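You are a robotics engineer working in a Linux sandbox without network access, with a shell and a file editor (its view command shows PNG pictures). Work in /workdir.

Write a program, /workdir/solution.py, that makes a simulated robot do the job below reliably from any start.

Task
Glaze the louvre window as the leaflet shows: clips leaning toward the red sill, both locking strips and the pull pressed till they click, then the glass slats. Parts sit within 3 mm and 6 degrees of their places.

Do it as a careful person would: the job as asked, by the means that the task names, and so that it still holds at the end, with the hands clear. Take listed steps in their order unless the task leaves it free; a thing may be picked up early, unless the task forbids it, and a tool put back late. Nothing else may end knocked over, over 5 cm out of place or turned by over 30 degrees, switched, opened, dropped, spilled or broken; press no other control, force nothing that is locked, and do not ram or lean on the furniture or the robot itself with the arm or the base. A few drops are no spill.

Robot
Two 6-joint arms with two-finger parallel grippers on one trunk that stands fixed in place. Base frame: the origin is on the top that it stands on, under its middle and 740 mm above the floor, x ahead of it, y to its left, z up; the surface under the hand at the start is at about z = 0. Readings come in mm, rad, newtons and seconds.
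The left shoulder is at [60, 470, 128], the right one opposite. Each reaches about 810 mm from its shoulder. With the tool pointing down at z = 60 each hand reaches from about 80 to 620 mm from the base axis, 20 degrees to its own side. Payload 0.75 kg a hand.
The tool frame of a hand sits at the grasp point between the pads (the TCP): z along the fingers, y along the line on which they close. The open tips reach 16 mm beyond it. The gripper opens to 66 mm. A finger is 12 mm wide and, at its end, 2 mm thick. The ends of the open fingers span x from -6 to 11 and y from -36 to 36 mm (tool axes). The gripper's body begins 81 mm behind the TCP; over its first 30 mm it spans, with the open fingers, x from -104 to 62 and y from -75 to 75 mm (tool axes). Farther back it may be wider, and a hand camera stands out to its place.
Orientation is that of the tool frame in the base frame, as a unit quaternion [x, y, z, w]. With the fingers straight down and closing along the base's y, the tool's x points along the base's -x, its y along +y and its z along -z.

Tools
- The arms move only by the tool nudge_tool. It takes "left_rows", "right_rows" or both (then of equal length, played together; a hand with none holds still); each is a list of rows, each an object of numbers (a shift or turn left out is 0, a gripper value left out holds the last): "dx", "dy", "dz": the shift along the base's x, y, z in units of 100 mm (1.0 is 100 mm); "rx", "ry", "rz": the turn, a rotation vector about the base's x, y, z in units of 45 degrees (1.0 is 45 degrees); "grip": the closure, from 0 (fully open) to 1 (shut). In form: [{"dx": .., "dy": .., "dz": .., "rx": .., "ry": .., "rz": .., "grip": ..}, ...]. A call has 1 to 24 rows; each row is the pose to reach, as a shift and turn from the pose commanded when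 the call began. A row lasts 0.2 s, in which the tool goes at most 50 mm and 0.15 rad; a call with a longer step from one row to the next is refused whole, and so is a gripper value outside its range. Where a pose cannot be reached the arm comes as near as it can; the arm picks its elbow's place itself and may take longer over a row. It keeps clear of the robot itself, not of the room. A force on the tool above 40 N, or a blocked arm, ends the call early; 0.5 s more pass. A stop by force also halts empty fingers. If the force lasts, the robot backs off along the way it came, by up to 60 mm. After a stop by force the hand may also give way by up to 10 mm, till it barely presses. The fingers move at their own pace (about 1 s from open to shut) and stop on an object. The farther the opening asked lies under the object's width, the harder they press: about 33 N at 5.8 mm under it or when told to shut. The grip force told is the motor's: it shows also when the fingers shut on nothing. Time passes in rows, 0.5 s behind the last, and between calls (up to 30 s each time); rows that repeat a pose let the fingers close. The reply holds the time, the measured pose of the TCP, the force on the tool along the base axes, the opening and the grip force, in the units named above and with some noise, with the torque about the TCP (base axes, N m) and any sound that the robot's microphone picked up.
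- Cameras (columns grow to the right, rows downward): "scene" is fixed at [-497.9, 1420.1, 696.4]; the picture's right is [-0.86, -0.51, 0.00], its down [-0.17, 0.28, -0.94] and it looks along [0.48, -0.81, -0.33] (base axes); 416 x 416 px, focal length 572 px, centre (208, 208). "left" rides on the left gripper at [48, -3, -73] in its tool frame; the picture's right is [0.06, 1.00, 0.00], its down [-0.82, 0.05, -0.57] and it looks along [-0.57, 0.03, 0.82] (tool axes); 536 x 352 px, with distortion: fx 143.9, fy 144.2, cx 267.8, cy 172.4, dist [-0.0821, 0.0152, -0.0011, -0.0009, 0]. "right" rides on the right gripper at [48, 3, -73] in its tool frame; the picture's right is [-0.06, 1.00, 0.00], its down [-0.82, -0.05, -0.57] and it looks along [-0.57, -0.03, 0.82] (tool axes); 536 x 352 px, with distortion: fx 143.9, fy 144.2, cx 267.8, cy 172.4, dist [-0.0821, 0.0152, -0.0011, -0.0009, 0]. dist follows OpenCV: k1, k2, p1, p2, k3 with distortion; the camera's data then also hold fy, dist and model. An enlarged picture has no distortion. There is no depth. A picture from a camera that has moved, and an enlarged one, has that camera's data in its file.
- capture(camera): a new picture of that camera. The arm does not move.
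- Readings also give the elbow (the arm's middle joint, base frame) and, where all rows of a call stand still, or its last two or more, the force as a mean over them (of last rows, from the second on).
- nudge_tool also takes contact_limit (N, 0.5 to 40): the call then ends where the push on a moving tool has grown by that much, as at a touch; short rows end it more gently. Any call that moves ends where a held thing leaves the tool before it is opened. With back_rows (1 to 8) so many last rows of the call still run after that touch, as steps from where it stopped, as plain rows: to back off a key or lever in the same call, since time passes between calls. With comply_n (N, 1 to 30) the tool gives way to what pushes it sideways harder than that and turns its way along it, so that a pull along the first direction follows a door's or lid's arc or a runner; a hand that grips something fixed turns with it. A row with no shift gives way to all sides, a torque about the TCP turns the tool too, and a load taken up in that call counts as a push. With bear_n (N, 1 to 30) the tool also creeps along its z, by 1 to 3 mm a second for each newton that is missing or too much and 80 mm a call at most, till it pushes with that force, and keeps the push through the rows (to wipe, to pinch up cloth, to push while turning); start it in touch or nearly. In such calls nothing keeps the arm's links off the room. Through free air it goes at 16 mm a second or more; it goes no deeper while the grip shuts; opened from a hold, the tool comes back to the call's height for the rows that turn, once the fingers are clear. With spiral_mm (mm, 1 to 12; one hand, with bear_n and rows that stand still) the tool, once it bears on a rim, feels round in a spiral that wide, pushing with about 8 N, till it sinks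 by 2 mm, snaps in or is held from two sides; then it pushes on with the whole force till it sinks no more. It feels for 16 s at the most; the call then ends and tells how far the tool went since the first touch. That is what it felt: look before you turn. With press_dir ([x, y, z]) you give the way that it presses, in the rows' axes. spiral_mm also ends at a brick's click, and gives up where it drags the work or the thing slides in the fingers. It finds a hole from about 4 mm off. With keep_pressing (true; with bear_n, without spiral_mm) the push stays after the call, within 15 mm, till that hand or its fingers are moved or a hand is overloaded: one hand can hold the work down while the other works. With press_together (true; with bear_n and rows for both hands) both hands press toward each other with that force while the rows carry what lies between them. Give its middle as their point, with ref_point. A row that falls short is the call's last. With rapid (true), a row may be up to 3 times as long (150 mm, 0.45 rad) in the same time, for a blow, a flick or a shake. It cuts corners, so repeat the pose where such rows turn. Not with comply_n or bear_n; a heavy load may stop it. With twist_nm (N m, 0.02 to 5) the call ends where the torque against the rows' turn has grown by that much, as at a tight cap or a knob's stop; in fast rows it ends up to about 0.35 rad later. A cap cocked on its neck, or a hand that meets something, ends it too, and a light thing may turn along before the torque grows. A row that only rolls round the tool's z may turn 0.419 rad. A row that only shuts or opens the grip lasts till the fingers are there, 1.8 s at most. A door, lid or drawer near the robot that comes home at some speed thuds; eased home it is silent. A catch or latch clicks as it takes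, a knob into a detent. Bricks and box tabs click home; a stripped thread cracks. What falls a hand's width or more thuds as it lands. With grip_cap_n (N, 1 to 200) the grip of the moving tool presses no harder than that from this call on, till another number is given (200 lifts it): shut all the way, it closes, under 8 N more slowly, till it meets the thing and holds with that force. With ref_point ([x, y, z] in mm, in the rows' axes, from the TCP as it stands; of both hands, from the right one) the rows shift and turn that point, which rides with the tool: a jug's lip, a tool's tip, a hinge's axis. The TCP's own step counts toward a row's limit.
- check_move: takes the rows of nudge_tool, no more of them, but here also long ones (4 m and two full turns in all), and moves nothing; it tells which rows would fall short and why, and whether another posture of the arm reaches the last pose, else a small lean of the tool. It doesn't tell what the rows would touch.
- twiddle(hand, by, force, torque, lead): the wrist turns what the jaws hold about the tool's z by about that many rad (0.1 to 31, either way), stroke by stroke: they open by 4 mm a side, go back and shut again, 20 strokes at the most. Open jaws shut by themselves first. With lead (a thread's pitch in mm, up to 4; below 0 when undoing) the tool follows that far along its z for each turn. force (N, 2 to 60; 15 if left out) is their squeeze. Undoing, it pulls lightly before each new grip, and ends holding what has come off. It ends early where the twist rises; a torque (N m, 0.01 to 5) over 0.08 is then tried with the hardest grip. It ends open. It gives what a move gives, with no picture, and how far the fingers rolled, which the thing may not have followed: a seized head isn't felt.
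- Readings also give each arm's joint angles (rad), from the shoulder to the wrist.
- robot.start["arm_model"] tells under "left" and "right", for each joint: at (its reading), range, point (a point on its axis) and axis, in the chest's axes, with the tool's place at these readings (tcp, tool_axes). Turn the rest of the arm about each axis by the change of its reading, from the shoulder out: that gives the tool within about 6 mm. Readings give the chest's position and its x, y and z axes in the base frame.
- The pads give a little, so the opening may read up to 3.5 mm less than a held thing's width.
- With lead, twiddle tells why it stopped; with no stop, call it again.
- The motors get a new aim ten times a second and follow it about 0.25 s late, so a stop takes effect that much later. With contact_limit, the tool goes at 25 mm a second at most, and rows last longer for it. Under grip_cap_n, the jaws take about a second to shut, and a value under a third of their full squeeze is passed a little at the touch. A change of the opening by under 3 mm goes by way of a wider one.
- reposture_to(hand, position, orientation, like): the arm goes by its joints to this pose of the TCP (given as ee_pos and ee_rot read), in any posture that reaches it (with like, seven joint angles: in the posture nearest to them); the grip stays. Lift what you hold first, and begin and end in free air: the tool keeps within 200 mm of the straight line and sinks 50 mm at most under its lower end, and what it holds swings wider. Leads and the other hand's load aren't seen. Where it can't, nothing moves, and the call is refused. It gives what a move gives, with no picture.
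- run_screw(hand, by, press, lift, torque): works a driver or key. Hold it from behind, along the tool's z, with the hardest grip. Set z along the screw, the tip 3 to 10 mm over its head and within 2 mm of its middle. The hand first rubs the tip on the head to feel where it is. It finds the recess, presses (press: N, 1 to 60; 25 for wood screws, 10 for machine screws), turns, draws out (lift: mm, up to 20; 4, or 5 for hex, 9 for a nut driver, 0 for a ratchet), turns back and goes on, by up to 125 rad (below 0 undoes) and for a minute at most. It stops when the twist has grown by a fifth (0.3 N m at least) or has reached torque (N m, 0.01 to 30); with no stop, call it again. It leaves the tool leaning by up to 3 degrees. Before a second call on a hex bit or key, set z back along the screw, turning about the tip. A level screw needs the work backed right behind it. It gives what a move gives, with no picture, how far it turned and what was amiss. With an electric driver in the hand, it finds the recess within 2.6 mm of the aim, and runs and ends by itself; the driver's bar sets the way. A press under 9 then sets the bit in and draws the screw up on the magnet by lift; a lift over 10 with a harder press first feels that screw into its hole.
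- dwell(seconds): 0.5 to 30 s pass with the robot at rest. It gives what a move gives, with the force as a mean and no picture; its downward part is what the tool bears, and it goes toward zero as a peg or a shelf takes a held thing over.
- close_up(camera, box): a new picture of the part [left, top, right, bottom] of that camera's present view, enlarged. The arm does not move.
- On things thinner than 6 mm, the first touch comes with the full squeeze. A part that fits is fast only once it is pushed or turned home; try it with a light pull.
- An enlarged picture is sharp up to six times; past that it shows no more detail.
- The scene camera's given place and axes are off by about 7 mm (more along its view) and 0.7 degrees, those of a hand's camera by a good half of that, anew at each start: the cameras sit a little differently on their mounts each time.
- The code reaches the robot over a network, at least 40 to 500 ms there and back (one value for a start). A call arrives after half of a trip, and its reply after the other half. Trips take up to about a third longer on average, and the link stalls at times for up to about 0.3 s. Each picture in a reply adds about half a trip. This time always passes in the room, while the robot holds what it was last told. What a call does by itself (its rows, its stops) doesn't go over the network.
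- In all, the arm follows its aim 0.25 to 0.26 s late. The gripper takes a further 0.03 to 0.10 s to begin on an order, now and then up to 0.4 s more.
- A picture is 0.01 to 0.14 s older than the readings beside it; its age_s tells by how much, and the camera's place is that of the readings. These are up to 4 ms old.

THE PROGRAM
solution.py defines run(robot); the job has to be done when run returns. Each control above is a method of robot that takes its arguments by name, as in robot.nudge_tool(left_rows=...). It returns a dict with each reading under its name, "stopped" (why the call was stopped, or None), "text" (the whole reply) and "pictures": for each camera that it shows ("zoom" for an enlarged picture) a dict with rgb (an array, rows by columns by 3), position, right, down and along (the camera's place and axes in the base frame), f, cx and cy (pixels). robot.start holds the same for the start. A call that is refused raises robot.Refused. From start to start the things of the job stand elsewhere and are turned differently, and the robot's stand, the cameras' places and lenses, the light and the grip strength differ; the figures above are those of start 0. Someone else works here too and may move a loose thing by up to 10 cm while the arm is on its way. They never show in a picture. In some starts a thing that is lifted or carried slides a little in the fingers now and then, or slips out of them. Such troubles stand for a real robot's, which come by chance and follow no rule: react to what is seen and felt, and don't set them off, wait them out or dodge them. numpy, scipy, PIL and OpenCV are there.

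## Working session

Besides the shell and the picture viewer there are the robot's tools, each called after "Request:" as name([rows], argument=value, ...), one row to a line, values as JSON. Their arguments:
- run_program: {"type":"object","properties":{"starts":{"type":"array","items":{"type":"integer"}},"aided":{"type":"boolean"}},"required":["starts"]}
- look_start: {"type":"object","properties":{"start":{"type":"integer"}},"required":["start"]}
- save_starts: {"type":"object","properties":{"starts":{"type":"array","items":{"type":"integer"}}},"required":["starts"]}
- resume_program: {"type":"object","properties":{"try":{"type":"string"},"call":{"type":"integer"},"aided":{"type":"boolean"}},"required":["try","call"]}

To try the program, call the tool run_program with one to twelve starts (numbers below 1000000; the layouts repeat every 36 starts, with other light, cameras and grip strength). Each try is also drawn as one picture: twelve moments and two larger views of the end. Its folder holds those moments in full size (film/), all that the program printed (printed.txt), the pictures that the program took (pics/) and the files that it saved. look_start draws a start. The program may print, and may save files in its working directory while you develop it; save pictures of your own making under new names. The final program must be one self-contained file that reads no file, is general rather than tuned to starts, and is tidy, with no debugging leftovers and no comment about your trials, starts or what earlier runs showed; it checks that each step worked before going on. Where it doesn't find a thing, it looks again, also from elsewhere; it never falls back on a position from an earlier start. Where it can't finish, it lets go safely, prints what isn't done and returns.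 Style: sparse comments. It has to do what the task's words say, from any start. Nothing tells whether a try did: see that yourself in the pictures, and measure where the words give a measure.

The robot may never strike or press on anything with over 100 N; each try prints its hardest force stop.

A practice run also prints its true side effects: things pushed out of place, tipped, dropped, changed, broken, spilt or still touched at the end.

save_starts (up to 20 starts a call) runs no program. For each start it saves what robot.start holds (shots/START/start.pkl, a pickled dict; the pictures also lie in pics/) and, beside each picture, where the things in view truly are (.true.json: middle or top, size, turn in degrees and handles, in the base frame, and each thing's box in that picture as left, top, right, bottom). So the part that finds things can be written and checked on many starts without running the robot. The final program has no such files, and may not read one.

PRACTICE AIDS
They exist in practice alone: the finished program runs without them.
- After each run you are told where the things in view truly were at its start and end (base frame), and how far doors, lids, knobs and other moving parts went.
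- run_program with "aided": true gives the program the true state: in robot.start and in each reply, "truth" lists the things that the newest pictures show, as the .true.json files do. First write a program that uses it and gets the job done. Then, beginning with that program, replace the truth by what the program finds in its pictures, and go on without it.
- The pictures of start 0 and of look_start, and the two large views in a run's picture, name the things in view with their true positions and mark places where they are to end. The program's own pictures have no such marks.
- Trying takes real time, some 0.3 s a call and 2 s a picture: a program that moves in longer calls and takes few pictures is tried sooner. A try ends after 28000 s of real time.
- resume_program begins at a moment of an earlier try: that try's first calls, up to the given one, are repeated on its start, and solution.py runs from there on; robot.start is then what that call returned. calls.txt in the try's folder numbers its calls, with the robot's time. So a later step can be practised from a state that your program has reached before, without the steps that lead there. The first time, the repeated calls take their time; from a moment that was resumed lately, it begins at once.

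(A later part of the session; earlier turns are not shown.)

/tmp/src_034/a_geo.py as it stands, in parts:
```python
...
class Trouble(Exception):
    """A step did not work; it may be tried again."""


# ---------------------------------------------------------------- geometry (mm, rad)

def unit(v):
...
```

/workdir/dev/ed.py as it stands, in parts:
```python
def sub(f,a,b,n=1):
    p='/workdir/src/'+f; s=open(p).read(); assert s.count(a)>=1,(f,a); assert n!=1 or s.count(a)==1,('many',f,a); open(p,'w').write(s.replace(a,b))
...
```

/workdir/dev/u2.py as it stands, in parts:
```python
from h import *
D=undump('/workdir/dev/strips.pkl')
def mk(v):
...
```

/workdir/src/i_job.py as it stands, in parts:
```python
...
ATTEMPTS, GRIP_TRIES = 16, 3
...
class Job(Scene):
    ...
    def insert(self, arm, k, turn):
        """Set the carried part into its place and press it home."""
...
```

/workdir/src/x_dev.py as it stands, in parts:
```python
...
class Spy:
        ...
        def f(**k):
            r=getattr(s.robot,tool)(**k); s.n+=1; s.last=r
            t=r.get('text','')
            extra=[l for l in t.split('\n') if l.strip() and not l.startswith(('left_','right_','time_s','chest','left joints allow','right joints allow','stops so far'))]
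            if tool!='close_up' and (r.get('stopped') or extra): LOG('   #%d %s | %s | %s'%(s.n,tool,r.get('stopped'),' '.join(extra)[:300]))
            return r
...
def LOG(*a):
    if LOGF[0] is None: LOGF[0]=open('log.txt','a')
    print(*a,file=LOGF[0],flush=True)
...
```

```bash
cd /workdir; cat src/g_plan.py src/h_job.py
```

```text
# ---------------------------------------------------------------- choosing how to hold a part

PICK_PLAY, PLACE_PLAY = 13, 7
STANDOFF = 45
HANDOVER_COST = 4.
DIP = 5


def rate(arm, tools, widths, bodies, least=2.5):
    """Cost of working through each row of tool poses; infinite where the arm cannot."""
    cost = np.full(len(tools), np.inf)
    k = np.flatnonzero(tools[:, 0, 2, 2] < -.35)
    q = arm.solve(tools[k])
    limits = slack(q).min(1)
    smooth = (limits > .03) & (abs(np.diff(q, axis=1)).max((1, 2), initial=0) < .9)
    for width in np.unique(widths[k[smooth]]):
        use = smooth & (widths[k] == width)
        gap = arm.room(q[use], bodies, width, alone=True).min(1)
        strain = ramp(limits[use], .3, .03) ** 2 + 8 * ramp(q[use, :, 2].min(1), .9, LOWEST[2]) ** 2
        cost[k[use]] = np.where(gap > least, (np.maximum(9 - gap, 0) / 5.3) ** 2 + strain, np.inf)
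    return cost


def picking(arm, tools, openings, bodies, least=2.5):
    """Cost of taking a part up with each of these poses of the tool."""
    rows = np.stack([tools, tools @ shift(z=-15), tools @ shift(z=-STANDOFF), shift(z=50) @ tools], 1)
    return rate(arm, rows, openings, bodies, least)


def repeats(kind, grips, tried):
    """Extra cost of grips that are like those already tried."""
    marks, cost = PAD - np.array([(0, 0, 0), (0, 0, 30)]), np.zeros(len(grips))
    for grip in tried:
        gaps = norm(apply(inv(grips), marks) - apply(inv(grip @ kind.turns), marks)[:, None], axis=-1)
        cost += 1.5 * np.exp(-(gaps.max(-1).min(0) / 12) ** 2)
    return cost


def snatching(arms, kind, T, bodies, tried):
    """Arm, grip, width and opening for getting a part out of a tight spot in any way."""
    grips = (kind.grips @ inv(kind.turns)[:, None]).reshape(-1, 4, 4)
    widths, costs = np.tile(kind.widths, len(kind.turns)), np.tile(kind.costs, len(kind.turns))
    if kind.spine:
        grips, widths, costs = map(np.concatenate, zip((grips, widths, costs), kind.rough_grips(T)))
    costs, options = costs + repeats(kind, grips, tried), []
    for arm, play in product(arms, (12, 7)):
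        total = picking(arm, T @ inv(grips), widths + play, bodies, -2) + costs - play / 5
        k = total.argmin()
        options.append((total[k], arm, grips[k], widths[k], widths[k] + play))
    cost, *choice = min(options, key=lambda option: option[0])
    LOG('   snatch %.1f' % cost, choice[0].name, apply(inv(choice[1]), PAD).round(), (T @ inv(choice[1]))[:3, 2], *choice[2:])
    if cost == np.inf:
        raise Trouble(f'no hand gets at the {kind.name}')
    return choice


def dipped(end, x, degrees, y=0, swing=0):
    """A slat's change of pose about the lower corner of one end, which is moved outward by x."""
    corner = np.array([116 * end, 0, -45])
    return shift(x * end, y) @ shift(*corner) @ rz(swing) @ ry(degrees * end) @ shift(*-corner)


def placing(arm, kind, grips, widths, goal, bodies, least):
    """Cost [turn, grip] of setting the part into its place."""
    stages = [shift(z=up) for up in (1.5, kind.travel, kind.travel + 35, kind.aloft)]
    if kind is SLAT:
        stages[1:3] = [shift(z=kind.travel) @ dipped(end, -5, DIP) for end in (-1, 1)]
    tools, *above = [((goal @ stage @ kind.turns)[:, None] @ inv(grips)).reshape(-1, 4, 4) for stage in stages]
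    rows = np.stack([tools, *above, tools @ shift(z=-35)], 1)
    cost = rate(arm, rows, np.tile(widths + PLACE_PLAY, len(kind.turns)), bodies, least)
    lean = np.degrees(np.arccos(np.clip(-tools[:, :3, 2] @ goal[:3, 2], -1, 1)))
    tips = apply(inv(tools), apply(goal, kind.tips.mean(0)))
    cost += (lean / 40) ** 2 + (norm(tips[:, :2] - PAD[:2], axis=1) / 40) ** 2 + .4 * (tips[:, 0] < PAD[0] - 5)
    return cost.reshape(len(kind.turns), -1)


def passing(kind, grips, widths, takers, leeway):
    """For each grip, the cost of going on with the best of the other hand's grips, and that grip."""
    costs, chosen = np.full(len(grips), np.inf), [None] * len(grips)
    hands = np.array([hand_balls(width + PLACE_PLAY) for width in widths])
    centres = apply(inv(grips), hands[..., :3])
    for cost, grip, width in takers:
        hand = np.r_[hand_balls(width + 4)[:24], hand_balls(width + PICK_PLAY + 4)]
        for turned in grip @ kind.turns[::1 + len(kind.turns) // 9]:
            apart = np.degrees(np.arccos(np.clip(grips[:, 2, :3] @ turned[2, :3], -1, 1)))
            total = cost + HANDOVER_COST + ((apart - 130) / 70) ** 2
            k = np.flatnonzero((apart > 68 - 3 * leeway) & (total < costs))
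            gap = ball_gap(centres[k], hands[0, :, 3], apply(inv(turned), hand[:, :3]), hand[:, 3])
            total = total[k] + np.where(gap > 4 - leeway, 1.5 * ramp(gap, 10, 4), np.inf)
            for i, value in zip(k, total):
                if value < costs[i]:
                    costs[i], chosen[i] = value, (turned, width)
    return costs, chosen


class Plan:
    """What it costs each arm to bring a part to its place from a given grip, with up to two hand-overs."""

    def __init__(self, arms, kind, goal, bodies, tried):
        self.arms, self.kind, self.goal, self.bodies, self.leeway = arms, kind, goal, bodies, 0
        self.costs = kind.costs + repeats(kind, kind.grips, tried)
        for self.least in (-2, -6, -12):
            self.known = {}
            if sum(len(self.takers(arm, 0)) for arm in arms) > 3:
                break

    def takers(self, arm, hops):
        kind = self.kind
        if (arm, hops) not in self.known:
            costs = self.onward(arm, kind.grips, kind.widths, hops)[0] + self.costs
            best = np.argsort(costs)[:40]
            self.known[arm, hops] = [(costs[k], kind.grips[k], kind.widths[k]) for k in best if costs[k] < np.inf]
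        return self.known[arm, hops]

    def onward(self, arm, grips, widths, hops):
        if hops:
            return passing(self.kind, grips, widths, self.takers(arm.other, hops - 1), self.leeway)
        costs = placing(arm, self.kind, grips, widths, self.goal, self.bodies, self.least - self.leeway)
        return costs.min(0), self.kind.turns[costs.argmin(0)]

    def first(self, T, bodies):
        """Cost, arm, grip, width and opening for taking up a part that lies at T."""
        kind, best = self.kind, (np.inf,)
        tools = ((T @ kind.turns)[:, None] @ inv(kind.grips)).reshape(-1, 4, 4)
        for play, extra in ((PICK_PLAY, 0), (8, 1.5)):
            for arm in self.arms:
                picks = picking(arm, tools, np.tile(kind.widths + play, len(kind.turns)), bodies)
                picks = picks.reshape(len(kind.turns), -1) + self.costs + extra
                k = np.flatnonzero(picks.min(0) < np.inf)
                for hops in range(3):
                    if len(k) and picks.min() + hops * HANDOVER_COST < best[0]:
                        costs = picks.min(0)[k] + self.onward(arm, kind.grips[k], kind.widths[k], hops)[0]
                        g = k[costs.argmin()]
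                        if costs.min() < best[0]:
                            grip = kind.grips[g] @ inv(kind.turns[picks[:, g].argmin()])
                            best = costs.min(), arm, grip, kind.widths[g], kind.widths[g] + play
        return best


def meeting(giver, taker_grip, width, bodies):
    """A posture of the giver from which the other hand can take the part."""
    (kind, grip), taker, n = giver.held, giver.other, 4000
    R = Rotation.from_quat(RNG.normal(size=(n, 4))).as_matrix()
    T = pose(R, RNG.uniform((200, -150, 130), (450, 150, 260), (n, 3))) @ shift(*-kind.centre)
    tools, taking = T @ inv(grip), T @ inv(taker_grip)
    give = giver.solve(np.stack([tools, tools @ shift(z=-STANDOFF)], 1))
    take = taker.solve(np.stack([taking, taking @ shift(z=-STANDOFF)], 1))
    limits = np.minimum(slack(give), slack(take)).min(1)
    jump = np.maximum(abs(np.diff(give, axis=1)), abs(np.diff(take, axis=1))).max((1, 2))
    cost = np.where(limits > .08, 3 * ramp(limits, .45, .08) + 2 * jump + T[:, 2, 3] / 150, np.inf)
    for hand in (tools, taking):
        lever = apply(T, kind.centre) - apply(hand, PAD)
        cost += .2 * kind.mass * norm(lever[:, :2], axis=1) + .7 * hand[:, 2, 2]
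    for k in np.argsort(cost)[:60]:
        if cost[k] < np.inf and min(giver.room(give[k], bodies, held=giver.held, alone=True).min(),
                                    taker.room(take[k], bodies, width + PICK_PLAY, alone=True).min()) > 20:
            return give[k, 0]
    raise Trouble(f'the hands cannot meet to pass the {kind.name}')


# ---------------------------------------------------------------- looking about

# Eye, target and roll of the left camera for a look round; the right one mirrors them.
SURVEY = (((320, 220, 410), (330, 50), 0), ((190, 70, 400), (360, 0), 60), ((330, 160, 370), (340, -10), -140),
          ((370, 320, 410), (540, 250), -30), ((200, 330, 400), (150, 200), -60), ((360, 500, 400), (380, 470), 0))
UNSEEN = [(Solid([box((100, 480), (-300, 650), (0, 110)), box((480, 850), (-250, 450), (0, 270))]), shift())]
LOOSE_FITS = (PULL.solid, SLAT.solid)


class Part:
    def __init__(self, kind, T):
        self.kind, self.T, self.home, self.place, self.tries = kind, T, T, None, 0

    def corners(self, grow):
        return box(*zip(self.kind.solid.low - grow, self.kind.solid.high + grow), self.T)

    def points(self):
        return apply(self.T, self.kind.balls[:, :3])


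class Scene:
    """What is known to be on the table, and the looks that tell it."""

    def __init__(self, robot):
        self.rig = Rig(robot)
        self.arms = self.rig.arms
        self.parts, self.furniture, self.spots, self.carried = [], [], [], None
        self.frame_lost = self.frame_fresh = False

    def fitted(self, *but):
        """The parts that are in, in the frame's axes."""
        return [(part.kind.solid, PLACES[part.place][1] @ part.kind.seat) for part in self.parts
                if part.place is not None and part not in but]

    def surroundings(self, *but):
        return self.furniture + [(part.kind.solid, part.T) for part in self.parts
                                 if part.place is None and part not in but and part is not self.carried]

    def bodies(self, *but):
        window = [(FRAME, np.eye(4))] + self.fitted(*but)
        return [(solid, self.rig.frame @ T) for solid, T in window] + self.surroundings(*but)

    def window(self, *but):
        """The frame as one solid with its clips and strips."""
        return joined([(FRAME, np.eye(4))] + [body for body in self.fitted(*but) if body[0] not in LOOSE_FITS])

    def screens(self, frame, *but):
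        """What may hide that solid, if the frame is here."""
        return [(solid, frame @ T) for solid, T in self.fitted(*but) if solid in LOOSE_FITS] + self.surroundings(*but)

    def park(self, arm, clear_of=None):
        """Move an arm aside, also from a posture that the other is to take."""
        for turn in (.1, .8, 1.5):
            q = arm.rest(turn)
            if clear_of is None or ball_gap(*arm.balls(q), *arm.other.balls(clear_of)) > 70:
                break
        if abs(arm.q - q).max() > .1:
            try:
                arm.go(q, self.bodies())
            except Trouble:
                arm.other.go(arm.other.rest(.8), self.bodies())
                arm.go(q, self.bodies())

    def look_round(self, bodies, jitter=0):
        left, right = self.arms
        shots = []
        for arm, stops in ((right, SURVEY[3:]), (left, SURVEY), (right, SURVEY[:3])):
            for eye, target, roll in stops:
                mirror = np.array([1, arm.side, 1])
                eye = (eye + RNG.uniform(-jitter, jitter, 3) * (1, 1, 0)) * mirror
                try:
                    arm.go(arm.facing(eye, np.r_[target, 0] * mirror, roll * arm.side), bodies, OPEN)
                except Trouble:
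                    continue
                shots.append(self.rig.snap(arm))
        return shots

    def take_stock(self):
        """Calibrate, and find the frame, the leaflet, the holders and the parts."""
        rig, shots = self.rig, []
        for arm in self.arms:
            arm.sync()
        for jitter in (0, 30, 50):
            shots = self.look_round(UNSEEN, jitter) + shots[:12]
            try:
                rig.calibrate(shots)
                break
            except Trouble:
                if jitter == 50:
                    raise
        for shot in shots:
            shot.place()
        score, T = spot_leaflet(shots, self.bodies())
        if score > 1:
            self.furniture.append((LEAFLET, T))
        score, T = spot_holder(TRAY, shots, self.bodies())
        if score > .3:
            rig.doubt(8, 3, T, 1)
            for shot in best_shots(shots, TRAY, T, self.bodies(), 7):
                rig.sight(shot, TRAY, self.bodies())
            for shot in shots:
                shot.place()
            self.furniture.append((TRAY, rig.marks[1]))
        chart = Chart(shots, 6)
        self.spots = chart.xy[chart.table(130) > 0]
        self.list_parts(shots)
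        for solid, least in ((SLAT_RACK, .15), (PULL_RACK, .25), (STRIP_RACK, .1)):
            score, T = spot_holder(solid, shots, self.bodies())
            LOG('   holder', nameof(solid), '%.2f' % score, T[:2, 3].round())
            if score > least:
                self.furniture.append((solid, T))

    def list_parts(self, shots, kinds=(SLAT, STRIP, PULL, WHITE, BLACK), near=None):
        """Add the parts that are still missing and show in these shots."""
        for kind in kinds:
            while sum(part.kind is kind for part in self.parts) < sum(wanted is kind for wanted, _ in PLACES):
                T = find_part(kind, shots, self.bodies(), near)
                if T is None:
                    break
                self.parts.append(Part(kind, T))

    def face(self, arm, points, distance, dislike, *but):
        """Bring a camera to where it sees these points, from a direction that is not disliked."""
        for last in (False, False, True):
            try:
                return arm.go(arm.viewpoint(points, distance, self.bodies(), dislike, self.bodies(*but)), self.bodies(), OPEN)
            except Trouble:
                if last:
                    raise

    def view(self, arm, points, distance, dislike, part=None, window=None):
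        self.face(arm, points, distance, dislike, part)
        return self.rig.snap(arm, points if window is None else window)

    def two_views(self, part, points, distance, window):
        arm = min(self.arms, key=lambda arm: abs(norm(shoulder(arm.side) - points.mean(0)) - 350)
                  + 300 * (arm.side * points[:, 1].mean() < -100))
        self.park(arm.other)
        length = part.T[:3, np.argmax(part.kind.solid.high - part.kind.solid.low)] * part.kind.long
        first = self.view(arm, points, distance, lambda toward: 3 * abs(toward[:, 2] - .9) + 2 * abs(toward @ length),
                          part, window)
        before = unit(first.camera[:3, 3] - points.mean(0))
        return [first, self.view(arm, points, distance, lambda toward: 2 * abs(toward[:, 2] - .85)
                                 + 4 * abs(toward @ before - .72) + 2 * abs(toward @ length), part, window)]

    def search(self, part):
        """Look for a part about where it was last."""
        near = apply(part.T, part.kind.centre) * (1, 1, 0)
        self.parts.remove(part)
        points = near + lathe(((130, 10), (50, 10)), 8)
        self.list_parts(self.two_views(part, points, 320, near + lathe(((230, 0),), 8)), [part.kind], near)

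    def locate(self, part):
        """Measure a loose part from close by, and let it rest on what is under it."""
        kind = part.kind
        for _ in range(2):
            shots = self.two_views(part, part.points(), 130 + kind.solid.radius, part.corners(22))
            T, quality = seek(kind, shots, part.T, self.bodies(part))
            LOG('   seek', kind.name, '%.2f' % quality, apply(T, kind.solid.middle).round(1), 'tilt %.0f' % np.degrees(np.arccos(T[2, 2])), 'low %.1f' % apply(T, kind.solid.corners)[:, 2].min(), 'pic', len(PICS)); [keep('seek %.2f' % quality, shot, [(kind.solid, T)]) for shot in shots]
            if quality > GOOD_FIT:
                drops = np.arange(-3 if kind.long else -9, 5.1, .5)
                points = apply(shift(z=drops) @ T, kind.solid.at[::3])
                free = (points[..., 2].min(1) > 0) & (clearance(points, 0, self.bodies(part)) > -1)
                part.T = shift(z=drops[free.argmax()] if free.any() and not free[0] else 0) @ T
                return
            if quality < .45:
                break
        self.search(part)
        raise Trouble(f'the {kind.name} is not where it was')

    def sight(self, shots, part):
        """Match these pictures to the frame, the last one first; the part may be in the way."""
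        rig, window, seen = self.rig, self.window(part), False
        for doubt in (.7, 3):
            rig.doubt(doubt, doubt / 3)
            for shot in shots[::-1]:
                screens = self.screens(rig.frame, part) + [(part.kind.solid, part.T)]
                seen = rig.sight(shot, window, screens, least=.45 if seen else SIGHTED)
            if seen:
                break
        for shot in shots:
            shot.place()
        self.frame_lost = not seen
        if not seen:
            raise Trouble('the frame is not where it was')
        return seen

    def regain_frame(self, shots):
        """Find the frame in these pictures after it has moved."""
        rig, window, best = self.rig, self.window(), (0, None)
        roughs = rig.frame, spot_frame(shots)[1]
        for (x, y), rough in product(((0, 0), (-13, 0), (13, 0), (0, -13), (0, 13), (-26, 0), (26, 0)), roughs):
            guess = rough @ shift(x, y)
            T, quality, _ = fit(window, guess, shots, spread((4, 4, .1), (.02, .02, 1.5)), guess, spread(.8, .2),
                                bodies=self.screens(guess), starts=100)
            LOG('   regain %.2f' % quality, x, y, D6(rig.frame, T))
            best = max(best, (quality, T), key=lambda found: found[0])
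            if quality > .68:
                break
        if best[0] < SIGHTED:
            raise Trouble('the frame was not made out')
        rig.doubt(2, .7, shift(*best[1][:2, 3]) @ spin(2, np.arctan2(best[1][1, 0], best[1][0, 0])))
        for shot in shots:
            rig.sight(shot, window, self.screens(rig.frame))
        self.frame_lost, self.frame_fresh = False, True
```

```bash
cd /workdir; sed -n 1,230p src/i_job.py
```

```text
# ---------------------------------------------------------------- handling parts

ATTEMPTS, GRIP_TRIES = 16, 3


def squared(kind, grip, planned):
    """The grip after the pads have centred the part and turned its faces to theirs."""
    centre, closing = apply(grip @ inv(planned), PAD), planned[1, :3]
    if kind.spine:
        closing = unit(closing - kind.spine[0][:3, 2] * (closing @ kind.spine[0][:3, 2]))
    turn = twist(np.r_[0, 0, 0, np.cross(grip[:3, :3] @ closing, (0, 1, 0))])
    return shift(centre[0], 0, centre[2]) @ turn @ shift(*-centre) @ grip


class Job(Scene):
    """Picks the parts up, passes them from hand to hand and sets them in."""

    def __init__(self, robot):
        super().__init__(robot)
        self.failures = 0  # tries at going on with the present grip
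        self.failed, self.sides = [], []  # for the present place: grips that did not work, sides that it was watched from

    @property
    def holder(self):
        return next((arm for arm in self.arms if arm.held), None)

    @property
    def locked(self):
        """Whether a click has been heard for each strip and pull that is in."""
        return self.rig.clicks >= sum(bool(part.kind.buttons) for part in self.parts if part.place is not None)

    def approach(self, arm, part, grip, opening):
        """Go to a standoff and measure the part from there; a long one also from beside it."""
        kind, shots, bodies, tool = part.kind, [], self.bodies(), part.T @ inv(grip)
        lanes = tool @ np.array([shift(0, np.linspace(aside, 0, 8), -back) for back in STANDOFF + np.array([0, 10, 20, 35])
                                 for aside in (-35, 35, -20, 20)])
        room = np.minimum(arm.room(arm.solve(lanes), bodies, opening).min(1), 8)
        if kind.long and room.max() > 5:
            arm.go(arm.solve(lanes[room.argmax(), 0]), bodies, opening)
            shots.append(self.rig.snap(arm, part.corners(8)))
            arm.way_out = lanes[room.argmax(), 0]
            arm.glide(lanes[room.argmax(), -1], step=10)
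        else:
            arm.go(arm.solve(lanes[0, -1]), bodies, opening)
        shots.append(self.rig.snap(arm, part.corners(8)))
        for doubt in (kind.doubt(3, 1.5 if kind.long else 3), kind.doubt(6, 5)):
            T, quality, _ = fit(kind.solid, part.T, shots, doubt, loose=spread(.15, .05) if kind.long else None,
                                bodies=self.bodies(part), starts=100)
            if quality > (FAIR_FIT if part is self.carried else GOOD_FIT):
                part.T = T
                return
        raise Trouble(f'the {kind.name} is not where it was')

    def take(self, arm, part, grip, width, opening):
        self.failed.append(grip)
        self.approach(arm, part, grip, opening)
        self.grasp(arm, part, grip, width)
        self.failed.pop()

    def grasp(self, arm, part, grip, width):
        """Move in from the standoff and shut the fingers on the part."""
        def miss(back):
            return norm(apply(inv(tool) @ arm.tool(), PAD) - PAD + (0, 0, back))

        name, tool = part.kind.name, part.T @ inv(grip)
        arm.way_out, opening = tool @ shift(z=(inv(tool) @ arm.tool())[2, 3]), arm.width
        arm.glide(tool @ shift(z=-24), step=8)
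        if miss(24) < 9:
            arm.settle(tool @ shift(z=-15), PAD, (opening - width) / 8, 3)
        if miss(15) < 6:
            arm.glide(tool, step=3, free=False)
        if 2.5 < miss(0) < 8:
            arm.glide(tool @ shift(z=1), free=False)
        if miss(0) > 4:
            raise Trouble(f'the fingers met something at the {name}')
        held = squared(part.kind, inv(arm.tool()) @ part.T, grip)
        arm.fingers(0)
        LOG('   width %.1f of %.1f' % (arm.width, width))
        if not max(part.kind.widths.min() * .6 - 1, 2) < arm.width < width + 2.5:
            arm.fingers(opening)
            raise Trouble(f'the fingers did not close on the {name}')
        arm.held, arm.planned, arm.way_out, self.carried, self.failures = (part.kind, held), grip, None, part, 0

    def check_grip(self, arm, shots):
        """Measure how the part sits in the hand."""
        (kind, grip), part, tool = arm.held, self.carried, arm.tool()
        loose = spread(.15, .05) if len(shots) > 1 else None
        for doubt in (spread((2, 1, 2), (1, 2.5, 1)), spread((5, 1.5, 5), (3, 9, 3))):
            T, quality, _ = fit(kind.solid, tool @ squared(kind, grip, arm.planned), shots, doubt, tool @ shift(*PAD), loose,
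                                bodies=self.bodies(), starts=100)
            if quality > GOOD_FIT:
                arm.held, part.T = (kind, inv(tool) @ T), T
                if kind is STRIP and upside_down(T, shots, self.bodies()):
                    arm.held, arm.planned = (kind, inv(tool) @ T @ OVER), arm.planned @ OVER
                    raise Trouble('the strip is upside down')
                return quality
        raise Trouble(f'the {kind.name} is not made out in the hand')

    def glance(self, arm):
        """Check the grip with the hand's own camera, which sees a long part only edge on."""
        part = self.carried
        part.T = arm.tool() @ arm.held[1]
        if arm.width < min(part.kind.widths) / 2:
            raise Trouble(f'the {part.kind.name} has slipped out')
        if not part.kind.long:
            self.check_grip(arm, [self.rig.snap(arm, part.corners(8))])

    def examine(self, arm):
        """Find the grip anew with both cameras."""
        part = self.carried
        part.T = arm.tool() @ arm.held[1]
        side, reach = arm.tool()[:3, 1], 110 + part.kind.solid.radius
        shots = [self.view(arm.other, part.points(), reach, lambda toward: -2 * abs(toward @ side), part, part.corners(30)),
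                 self.rig.snap(arm, part.corners(30))]
        tool = arm.tool()
        swivels = tool @ shift(*PAD) @ ry([0, -12, 12, -25, 25, -45, 45]) @ shift(*-PAD) @ arm.held[1]
        quality, T = max((fit(part.kind.solid, guess, shots, spread((5, 1.5, 5), (2, 6, 2)), tool @ shift(*PAD),
                              spread(.7, .2), bodies=self.bodies(), starts=100)[1::-1] for guess in swivels),
                         key=lambda found: found[0])
        LOG('   examine %.2f' % quality, D6(part.T, T), 'pic', len(PICS)); [keep('examine %.2f' % quality, shot, [(part.kind.solid, T)]) for shot in shots]
        if quality < GOOD_FIT:
            raise Trouble(f'the {part.kind.name} is not made out in the hand')
        arm.held, part.T = (part.kind, inv(tool) @ T), T

    def pick(self, plan):
        """Take up the handiest loose part of the plan's kind."""
        def loose():
            return [part for part in self.parts if part.kind is plan.kind and part.place is None]

        if not loose():
            for arm in self.arms:
                self.park(arm)
            self.list_parts(self.look_round(self.bodies(), 30))
        if not loose():
            raise Trouble(f'no {plan.kind.name} is in sight')
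        part = min(loose(), key=lambda part: min(plan.first(part.T, self.bodies(part))[0], 30) + 6 * part.tries)
        part.tries += 1
        self.locate(part)
        cost, *choice = plan.first(part.T, self.bodies(part))
        LOG('   plan %.1f' % cost, *([choice[0].name, apply(inv(choice[1]), PAD).round(), inv(choice[1])[:3, 2], *choice[2:]] if choice else []))
        arm, grip, width, opening = choice or snatching(self.arms, part.kind, part.T, self.bodies(part), self.failed)
        self.park(arm.other, arm.solve(part.T @ inv(grip)))
        self.take(arm, part, grip, width, opening)
        part.home = part.T
        up = part.T[:3, 2] * np.sign(part.T[2, 2]) * 70 if part.kind is SLAT else (0, 0, 50)
        arm.way_out = shift(*up) @ arm.tool()
        arm.back_off()
        if cost == np.inf and part.kind is not SLAT:
            self.lay_down(arm)
            part.tries = -1
            raise Trouble(f'the {part.kind.name} had to be moved into the open')
        self.glance(arm)

    def hand_over(self, giver, grip, width):
        taker, part = giver.other, self.carried
        self.failures += 1
        give = meeting(giver, grip, width, self.bodies())
        self.park(taker, give)
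        giver.go(give, self.bodies())
        self.glance(giver)
        self.take(taker, part, grip, width, width + PICK_PLAY)
        self.release(giver, STANDOFF)
        self.park(giver)
        self.glance(taker)

    def release(self, arm, back):
        arm.held, arm.way_out = None, arm.tool() @ shift(z=-back)
        arm.fingers(arm.width + PLACE_PLAY + 1)
        arm.back_off()

    def bring(self, plan):
        """Pass the carried part between the hands till one can set it in; gives the turn in which it goes in."""
        plan.leeway = 3
        for done in range(4):
            arm, options = self.holder, []
            while len(options) < 3 and all(cost > len(options) * HANDOVER_COST + 1.5 for cost, _ in options):
                (cost,), (choice,) = plan.onward(arm, arm.held[1][None], np.array([arm.width + 1]), len(options))
                options.append((cost + (3 * done * len(options) if options else 2 * self.failures), choice))
            hops = np.argmin([cost for cost, _ in options])
            cost, choice = options[hops]
            LOG('   bring', arm.name, np.array([c for c, _ in options]))
            if cost == np.inf or self.failures >= GRIP_TRIES:
                break
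            if not hops:
                return choice
            self.hand_over(arm, *choice)
        self.failed.append(self.holder.planned)
        self.lay_down(self.holder)
        raise Trouble(f'the {plan.kind.name} was not held so that it could go in')

    def watch(self, arm, part, goal):
        """Put the free camera where it sees the part and its place from the side, and not as it did lately."""
        def dislike(toward):
            return (3 * abs(toward[:, 2] - .6) + 2.5 * abs(toward @ across)
                    + sum(2 * ramp(toward @ side, .7, 1) for side in self.sides[-3:]))

        kind, holder = part.kind, arm.other
        part.T = holder.tool() @ holder.held[1]
        tips = apply(goal @ shift(z=kind.travel), kind.tips)
        points = np.r_[part.points()[::2], np.resize(tips, (20, 3)) + RNG.normal(size=(20, 3)) * (3, 3, 0) + (0, 0, 3)]
        across = unit(tips[0] - tips[1]) if kind.long else unit(holder.eye() - tips[0])
        self.face(arm, points, 110 + kind.solid.radius, dislike)
        self.sides.append(unit(arm.eye() - points.mean(0)))

    def insert(self, arm, k, turn):
        """Set the carried part into its place and press it home."""
        rig, part, (kind, place) = self.rig, self.carried, PLACES[k]
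        low, high = kind.solid.low - 12, kind.solid.high + (12, 12, 21 + kind.travel)

        def above(up, change=np.eye(4)):
            return rig.frame @ place @ shift(z=up) @ change @ turn @ inv(arm.held[1])

        def offsets():
            """How far each tip still is from its seat."""
            return apply(inv(rig.frame @ place) @ arm.tool() @ arm.held[1] @ inv(turn), kind.tips) - kind.tips

        def heights():
            return offsets()[:, 2]

        def look():
            """Measure the frame and the grip with both cameras; tells whether they were seen clearly."""
            part.T = arm.tool() @ arm.held[1]
            shots = [rig.snap(each, box(*zip(low, high), rig.frame @ place)) for each in (arm.other, arm)]
            frame, grip = self.sight(shots, part), self.check_grip(arm, shots)
            LOG('   tips', offsets().round(1).tolist())
            return frame > SIGHTED and grip > CLEAR_FIT

        def take_aim():
```

```bash
cd /workdir; sed -n 231,460p src/i_job.py; cat src/x_dev.py src/x_full.py src/x_res.py
```

```text
            """Look from the side, and from another one too if that view is not clear."""
            with suppress(Trouble):
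                self.watch(arm.other, part, rig.frame @ place)
                if look():
                    return
            self.watch(arm.other, part, rig.frame @ place)
            look()

        def clicked():
            return bool(kind.buttons) and rig.clicks > clicks

        def enter(attempt):
            """Get the tips in; tells whether they are."""
            if kind is SLAT:
                self.enter_slat(arm, above, (-1) ** attempt, (0, 2, -2, -3.5, 3.5)[attempt])
                look()
                return heights().max() < kind.travel - 6
            self.enter_pegs(arm, above, heights, kind, apply(arm.held[1] @ inv(turn), kind.tips))
            for reach in (7, 10, None) if kind is STRIP else ():
                if not clicked():
                    look()
                if clicked() or not reach or not heights().min() < kind.travel - 3 < heights().max():
                    break
                self.swing(arm, above, kind.tips[heights().argmin()], reach)
            return clicked() or heights().max() < kind.travel - (3 if kind is STRIP else 1.5)

        self.failures += 1
        self.park(arm.other, arm.solve(above(kind.aloft)))
        arm.go(arm.solve(above(kind.aloft)), self.bodies())
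        part.T, clicks = arm.tool() @ arm.held[1], rig.clicks
        if not self.frame_fresh:
            self.sight([rig.snap(arm)], part)
        arm.way_out, self.frame_fresh = above(kind.aloft), False
        arm.glide(above(kind.travel + 30), above(kind.travel + 10), step=9)
        for attempt in range(5):
            take_aim()
            if kind is STRIP and apply(above(0), box((-1.5, 8.4), (-10.5, 10.5), (16,)))[:, 2].min() < FRAME_TOP - 3:
                self.failures = GRIP_TRIES
                raise Trouble('the fingers reach too far round the strip')
            if enter(attempt):
                for depth in (3,) if kind is STRIP else (3, 7):
                    if not (clicked() if kind.buttons else heights().mean() < (3 if kind is SLAT else 1.5)):
                        arm.glide(above(-depth, shift(*offsets().mean(0)[:2])), step=2.5, free=False)
                        LOG('   heights', heights())
                if clicked() or heights().mean() < 4:
                    arm.glide(arm.tool(), free=False)
                    part.T, part.place, self.carried = arm.tool() @ arm.held[1], k, None
                    return self.release(arm, 35)
            arm.glide(shift(*(rig.frame @ place)[:3, 2] * (kind.travel + 10 - heights().min())) @ arm.tool(), free=False)
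        self.frame_lost = True
        raise Trouble(f'the {kind.name} does not go in')

    @staticmethod
    def enter_pegs(arm, above, heights, kind, tips):
        """Lower the tips into their holes; where they land on the rim, feel round for them."""
        arm.glide(above(kind.travel + 6), step=2)
        arm.settle(above(kind.travel + 2.5), tips, 1, 3)
        arm.glide(above(kind.travel - 5), step=1.5, free=False)
        LOG('   heights', heights())
        for radius in (1.8, 3, 4.2):
            if heights().mean() > kind.travel - 2.2:
                ring = apply(rz(np.linspace(0, 360, round(6 + 2 * radius)) + 90 * radius), (radius, 0, 0))
                arm.glide(*above(kind.travel - 5, pose(p=ring)), above(kind.travel - 5), step=9, free=False)
                LOG('   wiggled', heights())

    @staticmethod
    def swing(arm, above, peg, reach):
        """Swing a strip about the peg that is in, so that the other drops in too."""
        turns = spin(2, np.array([1, -1, 0]) * reach / (2 * PEG_Y))
        arm.glide(*above(2, shift(*peg) @ turns @ shift(*-peg)), step=1.2, free=False)

    @staticmethod
    def enter_slat(arm, above, end, aside):
        """Dip one corner into its clip, slide it against the web, then lower the other; each sways to find its groove."""
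        share = np.linspace(0, 1, 17)[1:]
        sway = np.sin(4 * np.pi * share)
        arm.glide(above(78, dipped(end, -5, DIP, aside)))
        arm.settle(above(72, dipped(end, -5, DIP, aside)), PAD, 1.2, 2)
        arm.glide(*above(72 - 12 * share, dipped(end, -5, DIP, aside + 2.5 * sway)),
                  *above(55, dipped(end, np.array([-5, 3]), DIP, aside)),
                  *above(55, dipped(end, 2.5, DIP - 3.5 * share, aside, sway)), above(54), step=2.5, free=False)

    def press(self, part, button):
        """Press on a fitted part with the shut fingers, harder and harder till it clicks."""
        n, clicks = 500, self.rig.clicks
        lean, (way, roll) = RNG.uniform(0, 40, n), RNG.uniform(0, 360, (2, n))
        tools = self.rig.frame @ PLACES[part.place][1] @ shift(*button) @ rz(way) @ ry(180 + lean) @ rz(roll) @ shift(*-FINGERTIP)
        rows = shift(z=np.array([0, 30, 70])) @ tools[:, None]
        costs = np.array([rate(arm, rows, np.zeros(n), self.bodies(part), 0) + (lean / 25) ** 2
                          + .3 * abs(arm.solve(tools) - arm.q).max(1) for arm in self.arms])
        if costs.min() == np.inf:
            return
        arm, (tool, _, lifted) = self.arms[costs.argmin() // n], rows[costs.argmin() % n]
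        self.park(arm.other, arm.solve(lifted))
        arm.go(arm.solve(lifted), self.bodies(), 0)
        arm.way_out = lifted
        arm.glide(shift(z=15) @ tool, step=8)
        arm.settle(shift(z=7) @ tool, FINGERTIP, 2, 2)
        for depth in range(2, 24, 3):
            arm.glide(shift(z=-depth) @ tool, step=2.5, free=False)
            if self.rig.clicks > clicks or arm.push > 20:
                break
        arm.back_off()

    def lock(self):
        """Press the strips and the pull, the latest first, while a click is missing."""
        for part in sorted((part for part in self.parts if part.place is not None), key=lambda part: -part.place):
            for button in part.kind.buttons:
                if not self.locked:
                    self.press(part, button)

    def inspect(self, part, arms=()):
        """See that the part sits in its place, first from where these arms are; else it counts as loose."""
        kind, place = PLACES[part.place]
        for _ in range(3):
            shots = [self.rig.snap(arm, part.corners(30)) for arm in arms] or [
                self.view(arm, part.points(), 130 + kind.solid.radius, lambda toward: 3 * abs(toward[:, 2] - .75),
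                          part, part.corners(30)) for arm in self.arms]
            self.sight(shots, part)
            goal = min(self.rig.frame @ place @ kind.seat @ kind.turns, key=lambda T: angle(T, part.T))
            T, quality, _ = fit(kind.solid, goal, shots, kind.doubt(2, 2), loose=spread(.15, .05), bodies=self.bodies(part))
            off, arms = norm(apply(T, kind.solid.middle) - apply(goal, kind.solid.middle)), ()
            LOG('END', part.place, '%.2f off %.1f apart %.1f turned %.1f' % (quality, off, kind.apart(T, goal), angle(T, goal)), D6(goal, T), self.rig.clicks, 'pic', len(PICS)); [keep('end %.2f' % quality, shot, [(kind.solid, T)]) for shot in shots]
            if quality > FAIR_FIT and off < 3 and kind.apart(T, goal) < 6:
                return
        if not (kind.buttons and self.locked):
            part.T, part.place, part.tries = T, None, -9
            raise Trouble(f'the {kind.name} does not sit in its place')

    def lay_down(self, arm):
        """Put a slat back in its rack, and any other part on a free spot of the table."""
        (kind, grip), part, n = arm.held, self.carried, 4000
        upright = twist(RNG.normal(size=(n, 6)) * (0, 0, 0, .4, .4, 0)) @ DOWN @ grip
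        lying = rz(RNG.uniform(0, 360, n)) @ np.where(RNG.random((n, 1, 1)) < .5, part.home, upright)
        lying[:, :3, 3] = 0
        lying[:, :2, 3] = RNG.choice(self.spots, n) - apply(lying, kind.centre)[:, :2]
        lying[:, 2, 3] = 2 - apply(lying, kind.solid.corners)[..., 2].min(1)
        gap = clearance(apply(lying, kind.balls[:, :3]) * (1, 1, 0), 35, self.bodies() + FIXTURES, -999)
        reach = norm(apply(lying, kind.centre) - shoulder(arm.side) * (1, 1, 0), axis=1)
        cost = apply(lying, kind.centre)[:, 2] / 4 + abs(reach - 390) / 80 - gap / 10 + np.where(gap > -15, 0, np.inf)
        best = np.argsort(cost)[:400]
        lying, cost = lying[best], cost[best]
        if kind is SLAT:
            lying, cost = np.r_[shift(z=1) @ part.home @ kind.turns, lying], np.r_[np.full(len(kind.turns), -50), cost]
        tools = lying @ inv(grip)
        rows = np.stack([tools, shift(z=70) @ tools, tools @ shift(z=-35)], 1)
        cost += rate(arm, rows, np.full(len(rows), round(arm.width + PLACE_PLAY)), self.bodies(), -1)
        if cost.min() == np.inf:
            raise Trouble(f'there is no room to lay the {kind.name} down')
        tool, lifted, _ = rows[cost.argmin()]
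        self.park(arm.other, arm.solve(lifted))
        arm.go(arm.solve(lifted), self.bodies())
        arm.glide(tool, free=False)
        part.T, self.carried = arm.tool() @ grip, None
        self.release(arm, 35)

    def recover(self):
        """Get the hands clear and learn what is held and where the frame is."""
        self.rig.call('dwell', seconds=1)
        for arm in sorted(self.arms, key=lambda arm: arm.held is not None):
            if arm.held and arm.width < 2:
                self.carried.T, arm.held = arm.tool() @ arm.held[1], None
                with suppress(Trouble):
                    arm.fingers(8)
            arm.back_off()
        if self.carried and not self.holder:
            dropped, self.carried = self.carried, None
            self.search(dropped)
        if self.frame_lost:
            arm = self.holder.other if self.holder else self.arms[0]
            self.park(arm.other)
            points = apply(self.rig.frame, lathe(((220, 40), (100, 40)), 8))
            self.regain_frame([self.view(arm, points, 380, lambda toward: 4 * abs(toward[:, 2] - .9) + toward @ side)
                               for side in apply(rz([0, 120, 240]), (1, 0, 0))])
        if self.holder:
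            self.examine(self.holder)

    def fill(self, k):
        """Bring a part into the k-th place, trying again after any trouble."""
        def plan():
            return Plan(self.arms, kind, self.rig.frame @ place, self.bodies(), self.failed)

        (kind, place), self.failed, self.sides = PLACES[k], [], []
        for attempt in range(ATTEMPTS):
            try:
                if attempt:
                    self.recover()
                for part in self.parts:
                    if part.place == k:
                        self.lock()
                        return self.inspect(part)
                if not self.carried:
                    self.pick(plan())
                turn = self.bring(plan())
                arm, part = self.holder, self.carried
                self.insert(arm, k, turn)
                watching = (arm.other, arm) if self.locked else ()
                self.lock()
                return self.inspect(part, watching)
            except Trouble:
                if attempt == ATTEMPTS - 1:
                    raise

    def finish(self):
        """Lay down what is still held and move both hands away."""
        steps = [arm.back_off for arm in self.arms] + [lambda: self.holder and self.lay_down(self.holder)]
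        for step in steps + [lambda arm=arm: self.park(arm) for arm in self.arms]:
            try:
                step()
            except Trouble as trouble:
                print(trouble)


def run(robot):
    job, done = Job(robot), 0
    try:
        job.take_stock()
        for done in range(len(PLACES)):
            job.fill(done)
        print('The window is glazed.' if job.locked else 'All parts are in, but not every click was heard.')
    except Trouble as trouble:
        print(f'Stopped: {trouble}. Not fitted:', ', '.join(kind.name for kind, _ in PLACES[done:]))
    job.finish()

import pickle, io, json, os, time
KINDS={k.name:k for k in (WHITE,BLACK,STRIP,PULL,SLAT)}
SOLIDS={n:v for n,v in list(globals().items()) if isinstance(v,Solid)}
SOLIDS.update({k.name:k.solid for k in KINDS.values()})
class Spy:
    def __init__(s,robot,n=0):
        s.robot,s.n,s.start,s.Refused,s.texts=robot,n,robot.start,robot.Refused,[]
    def __getattr__(s,tool):
        def f(**k):
            r=getattr(s.robot,tool)(**k); s.n+=1; s.last=r
            t=r.get('text','')
            extra=[l for l in t.split('\n') if l.strip() and not l.startswith(('left_','right_','time_s','chest','left joints allow','right joints allow','stops so far'))]
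            if tool!='close_up' and (r.get('stopped') or extra): LOG('   #%d %s | %s | %s'%(s.n,tool,r.get('stopped'),' '.join(extra)[:300]))
            return r
        return f
LOGF=[None]
def LOG(*a):
    if LOGF[0] is None: LOGF[0]=open('log.txt','a')
    print(*a,file=LOGF[0],flush=True)
Shot.__getstate__=lambda s: dict(s.__dict__,cache={})
class _P(pickle.Pickler):
    def persistent_id(s,o):
        if isinstance(o,Kind): return ('k',o.name)
        if isinstance(o,Spy): return ('r',0)
        if isinstance(o,type) and o.__name__ in ('Job','Scene','Rig','Arm','Shot','Part','Solid','Plan'): return ('c',o.__name__)
        if isinstance(o,Solid):
            for n,v in SOLIDS.items():
                if v is o: return ('s',n)
class _U(pickle.Unpickler):
    robot=None
    def persistent_load(s,p): return KINDS[p[1]] if p[0]=='k' else SOLIDS[p[1]] if p[0]=='s' else globals()[p[1]] if p[0]=='c' else s.robot
    def find_class(s,m,n): return globals()[n] if n in ('Job','Scene','Rig','Arm','Shot','Part','Solid','Plan') else super().find_class(m,n)
def dump(o,f):
    with open(f,'wb') as h: _P(h,4).dump(o)
def undump(f,robot=None):
    u=_U(open(f,'rb')); u.robot=robot; return u.load()
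np.set_printoptions(precision=2,suppress=True,linewidth=190)
def D6(A,B):
    d=untwist(inv(A)@B); return np.r_[d[:3],np.degrees(d[3:])]
def guesses(kind,c): return shift(*c)@pose(Rotation.random(2500,1).as_matrix())@shift(*-kind.centre)
MOVES=[]; PICS=[]
_learn=Arm.learn
def learn(s,q,way):
    MOVES.append((s.name,q,way,s.q,s.aim,s.held and s.held[0].mass)); _learn(s,q,way)
Arm.learn=learn
def mark(job,name):
    dump((job,job.rig.robot.n),name+'.pkl'); LOG('== mark',name,'call',job.rig.robot.n)
def resume(robot,f):
    spy=Spy(robot); job,spy.n=undump(f,spy); return job
def keep(tag,shot,bodies):
    s=copy(shot); s.rgb=cv2.imencode('.jpg',np.uint8(s.rgb),[1,95])[1]; s.cache={}
    PICS.append((tag,s,[(FRAME if nameof(b)=='?' else b,T.copy()) for b,T in bodies]))
def finish():
    dump(PICS,'pics.pkl'); dump(MOVES,'moves.pkl')
def pics(run):
    P=undump(f'/workdir/runs/{run}/pics.pkl')
    for _,s,_ in P:
        if s.rgb.ndim<3: s.rgb=cv2.imdecode(s.rgb,1)
    return P
def nameof(solid): return next((n for n,v in SOLIDS.items() if v is solid),'?')
import sys as _sys
def spy_on():
    global fit
    _fit=fit
    def fit(solid,T,shots,prior,*a,**k):
        r=_fit(solid,T,shots,prior,*a,**k); who=_sys._getframe(1).f_code.co_name
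        if who in ('approach','check_grip','sight'):
            if who!='sight' or len(PICS): 
                if who!='sight': LOG('   fit',who,nameof(solid),'q %.2f'%r[1],'d',apply(r[0],solid.middle)-apply(T,solid.middle),D6(T,r[0])[3:],'pic',len(PICS))
                if who!='sight' or r[1]<.62:
                    for s in shots: keep('%s %.2f'%(who,r[1]),s,[(solid,r[0])])
        return r
    _sight=Rig.sight
    def sight(s,shot,*a,**k):
        ok=_sight(s,shot,*a,**k)
        if len(PICS): LOG('   sight',shot.arm.name,bool(ok),'%.2f'%s.last[0],s.last[1]*[1,1,1,57,57,57])
        return ok
    Rig.sight=sight
    _glide=Arm.glide
    def glide(s,*T,**k):
        _glide(s,*T,**k); r=s.rig.reading
        LOG('   #%d'%s.rig.robot.n,s.name[0],_sys._getframe(1).f_code.co_name,'w%.1f'%s.width,'z%.1f'%apply(s.tool(),PAD)[2],'miss',(apply(s.tool(),PAD)-apply(T[-1],PAD)).round(1),D6(T[-1],s.tool())[3:].round(1),'F',np.array(r[s.name+'_force']).round())
    Arm.glide=glide
    def init(s,*a): Exception.__init__(s,*a); LOG('!! ',*a)
    Trouble.__init__=init
    def wrap(name):
        f=getattr(Job,name)
        def g(s,*a,**k):
            LOG('>',name,'#%d t%.0f cpu%.0f'%(s.rig.robot.n,s.rig.reading['time_s'],time.process_time()),*[x.name if isinstance(x,(Arm,Kind)) else (x.kind.name,x.T[:3,3].round().tolist()) if isinstance(x,Part) else x for x in a if isinstance(x,(Arm,Part,Kind,int))])
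            return f(s,*a,**k)
        setattr(Job,name,g)
    for name in ('pick','hand_over','insert','fill','recover','search','locate','lay_down','finish','press','watch'):
        if hasattr(Job,name): wrap(name)
def checkpoints():
    _fill=Job.fill
    def fill(s,k):
        mark(s,'k%d'%k); return _fill(s,k)
    Job.fill=fill
_run=run
def run(robot):
    spy_on(); checkpoints()
    try: _run(Spy(robot))
    finally:
        import resource
        LOG('cpu',time.process_time(),'mem',resource.getrusage(0).ru_maxrss//1000); finish()
def run(robot):
    spy_on(); checkpoints()
    job=resume(robot,'/workdir/runs/RUN/kFROM.pkl')
    try:
        for k in range(FROM,TO): job.fill(k)
        job.finish(); print('done',job.rig.clicks)
    finally:
        LOG('cpu',time.process_time()); finish()
```

```bash
cd /workdir; grep -E '^(!!|END|> |   (seek|bring|plan|snatch|examine))|heard' runs/035_start172/log.txt | cut -c1-170; cat dev/ed.py
```

```text
> fill #73 t183 cpu2 1
> pick #73 t183 cpu2
> locate #73 t183 cpu3 ('white clip', [382.0, -300.0, 22.0])
   seek white clip 0.91 [ 410.  -318.2   15.7] tilt 69 low 3.2 pic 0
   plan 11.4 right [  8. -22.  44.] [-0.   -0.71 -0.71] 15 28
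   bring right [ inf  inf 9.47]
> hand_over #86 t211 cpu5 right
!!  the fingers did not close on the white clip
> recover #95 t230 cpu5
   examine 0.81 [ 0.5   0.18 -0.88 -0.27  0.18 -0.57] pic 6
   bring right [ inf  inf 9.65]
> hand_over #100 t239 cpu7 right
   bring left [ inf 7.51]
> hand_over #113 t268 cpu7 left
   bring right [0.61]
> insert #125 t295 cpu8 right 1
> watch #128 t303 cpu8 left ('white clip', [227.0, 129.0, 103.0])
END 1 0.90 off 0.3 apart 1.2 turned 1.3 [-0.21  0.17  0.36  0.86  0.11  0.92] 0 pic 16
> fill #142 t323 cpu9 2
> pick #142 t323 cpu9
> locate #142 t323 cpu9 ('white clip', [281.0, -218.0, 21.0])
   seek white clip 0.86 [ 317.3 -211.    18.1] tilt 68 low 3.3 pic 18
   plan inf
   snatch 1.4 right [  6. -21.  42.] [ 0.03 -0.12 -0.99] 21.0 28.0
> lay_down #156 t360 cpu12 right
!!  the white clip had to be moved into the open
> recover #161 t376 cpu12
> pick #162 t378 cpu12
> locate #162 t378 cpu13 ('white clip', [483.0, -479.0, 20.0])
   seek white clip 0.89 [ 449.5 -463.8   13.6] tilt 66 low 2.7 pic 21
   plan 5.5 right [  8. -19.  33.] [-0.   -0.98 -0.17] 15 28
   bring right [ inf 5.69]
> hand_over #175 t406 cpu14 right
   bring left [0.81]
> insert #187 t432 cpu15 left 2
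> watch #191 t442 cpu15 right ('white clip', [227.0, 201.0, 101.0])
!!  no free path for the right arm
> watch #195 t453 cpu19 right ('white clip', [227.0, 205.0, 49.0])
> watch #209 t489 cpu20 right ('white clip', [227.0, 206.0, 47.0])
END 2 0.76 off 0.3 apart 1.5 turned 1.6 [-0.21 -0.8  -0.23 -1.39  0.79  0.19] 0 pic 34
> finish #223 t514 cpu21
def sub(f,a,b,n=1):
    p='/workdir/src/'+f; s=open(p).read(); assert s.count(a)>=1,(f,a); assert n!=1 or s.count(a)==1,('many',f,a); open(p,'w').write(s.replace(a,b))
def between(f,a,b,new):
    p='/workdir/src/'+f; s=open(p).read(); i=s.index(a); j=s.index(b,i) if b else len(s); open(p,'w').write(s[:i]+new+s[j:])
```

```bash
cd /workdir; cat > /tmp/e.py <<'EOF'
import sys; sys.path.insert(0,'/workdir/dev')
from ed import *
sub('a_geo.py','''    """A step did not work; it may be tried again."""
''','''    """A step did not work; it may be tried again."""


SETBACKS = (Trouble, ValueError, cv2.error)  # the last two: a view that gives nothing to reckon with
''')
sub('i_job.py','''            except Trouble:
                if attempt == ATTEMPTS - 1:''','''            except SETBACKS:
                if attempt == ATTEMPTS - 1:''')
sub('i_job.py','''            except Trouble as trouble:
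                print(trouble)''','''            except SETBACKS as trouble:
                print(trouble)''')
sub('i_job.py','''    except Trouble as trouble:
        print(f'Stopped''','''    except SETBACKS as trouble:
        print(f'Stopped''')
sub('h_job.py','''            except Trouble:
                if jitter == 50:''','''            except SETBACKS:
                if jitter == 50:''')
sub('x_dev.py','''            return f(s,*a,**k)
        setattr''','''            try: return f(s,*a,**k)
            except Trouble: raise
            except Exception:
                import traceback; LOG('!! EXC',traceback.format_exc()); raise
        setattr''')
sub('x_dev.py',"'press','watch'):","'press','watch','inspect','take_stock','bring','lock'):")
EOF
python3 /tmp/e.py; ./mk.sh x_full.py; rm -rf /tmp/src_036; cp -r src /tmp/src_036
```

```text
2294 solution.py
```

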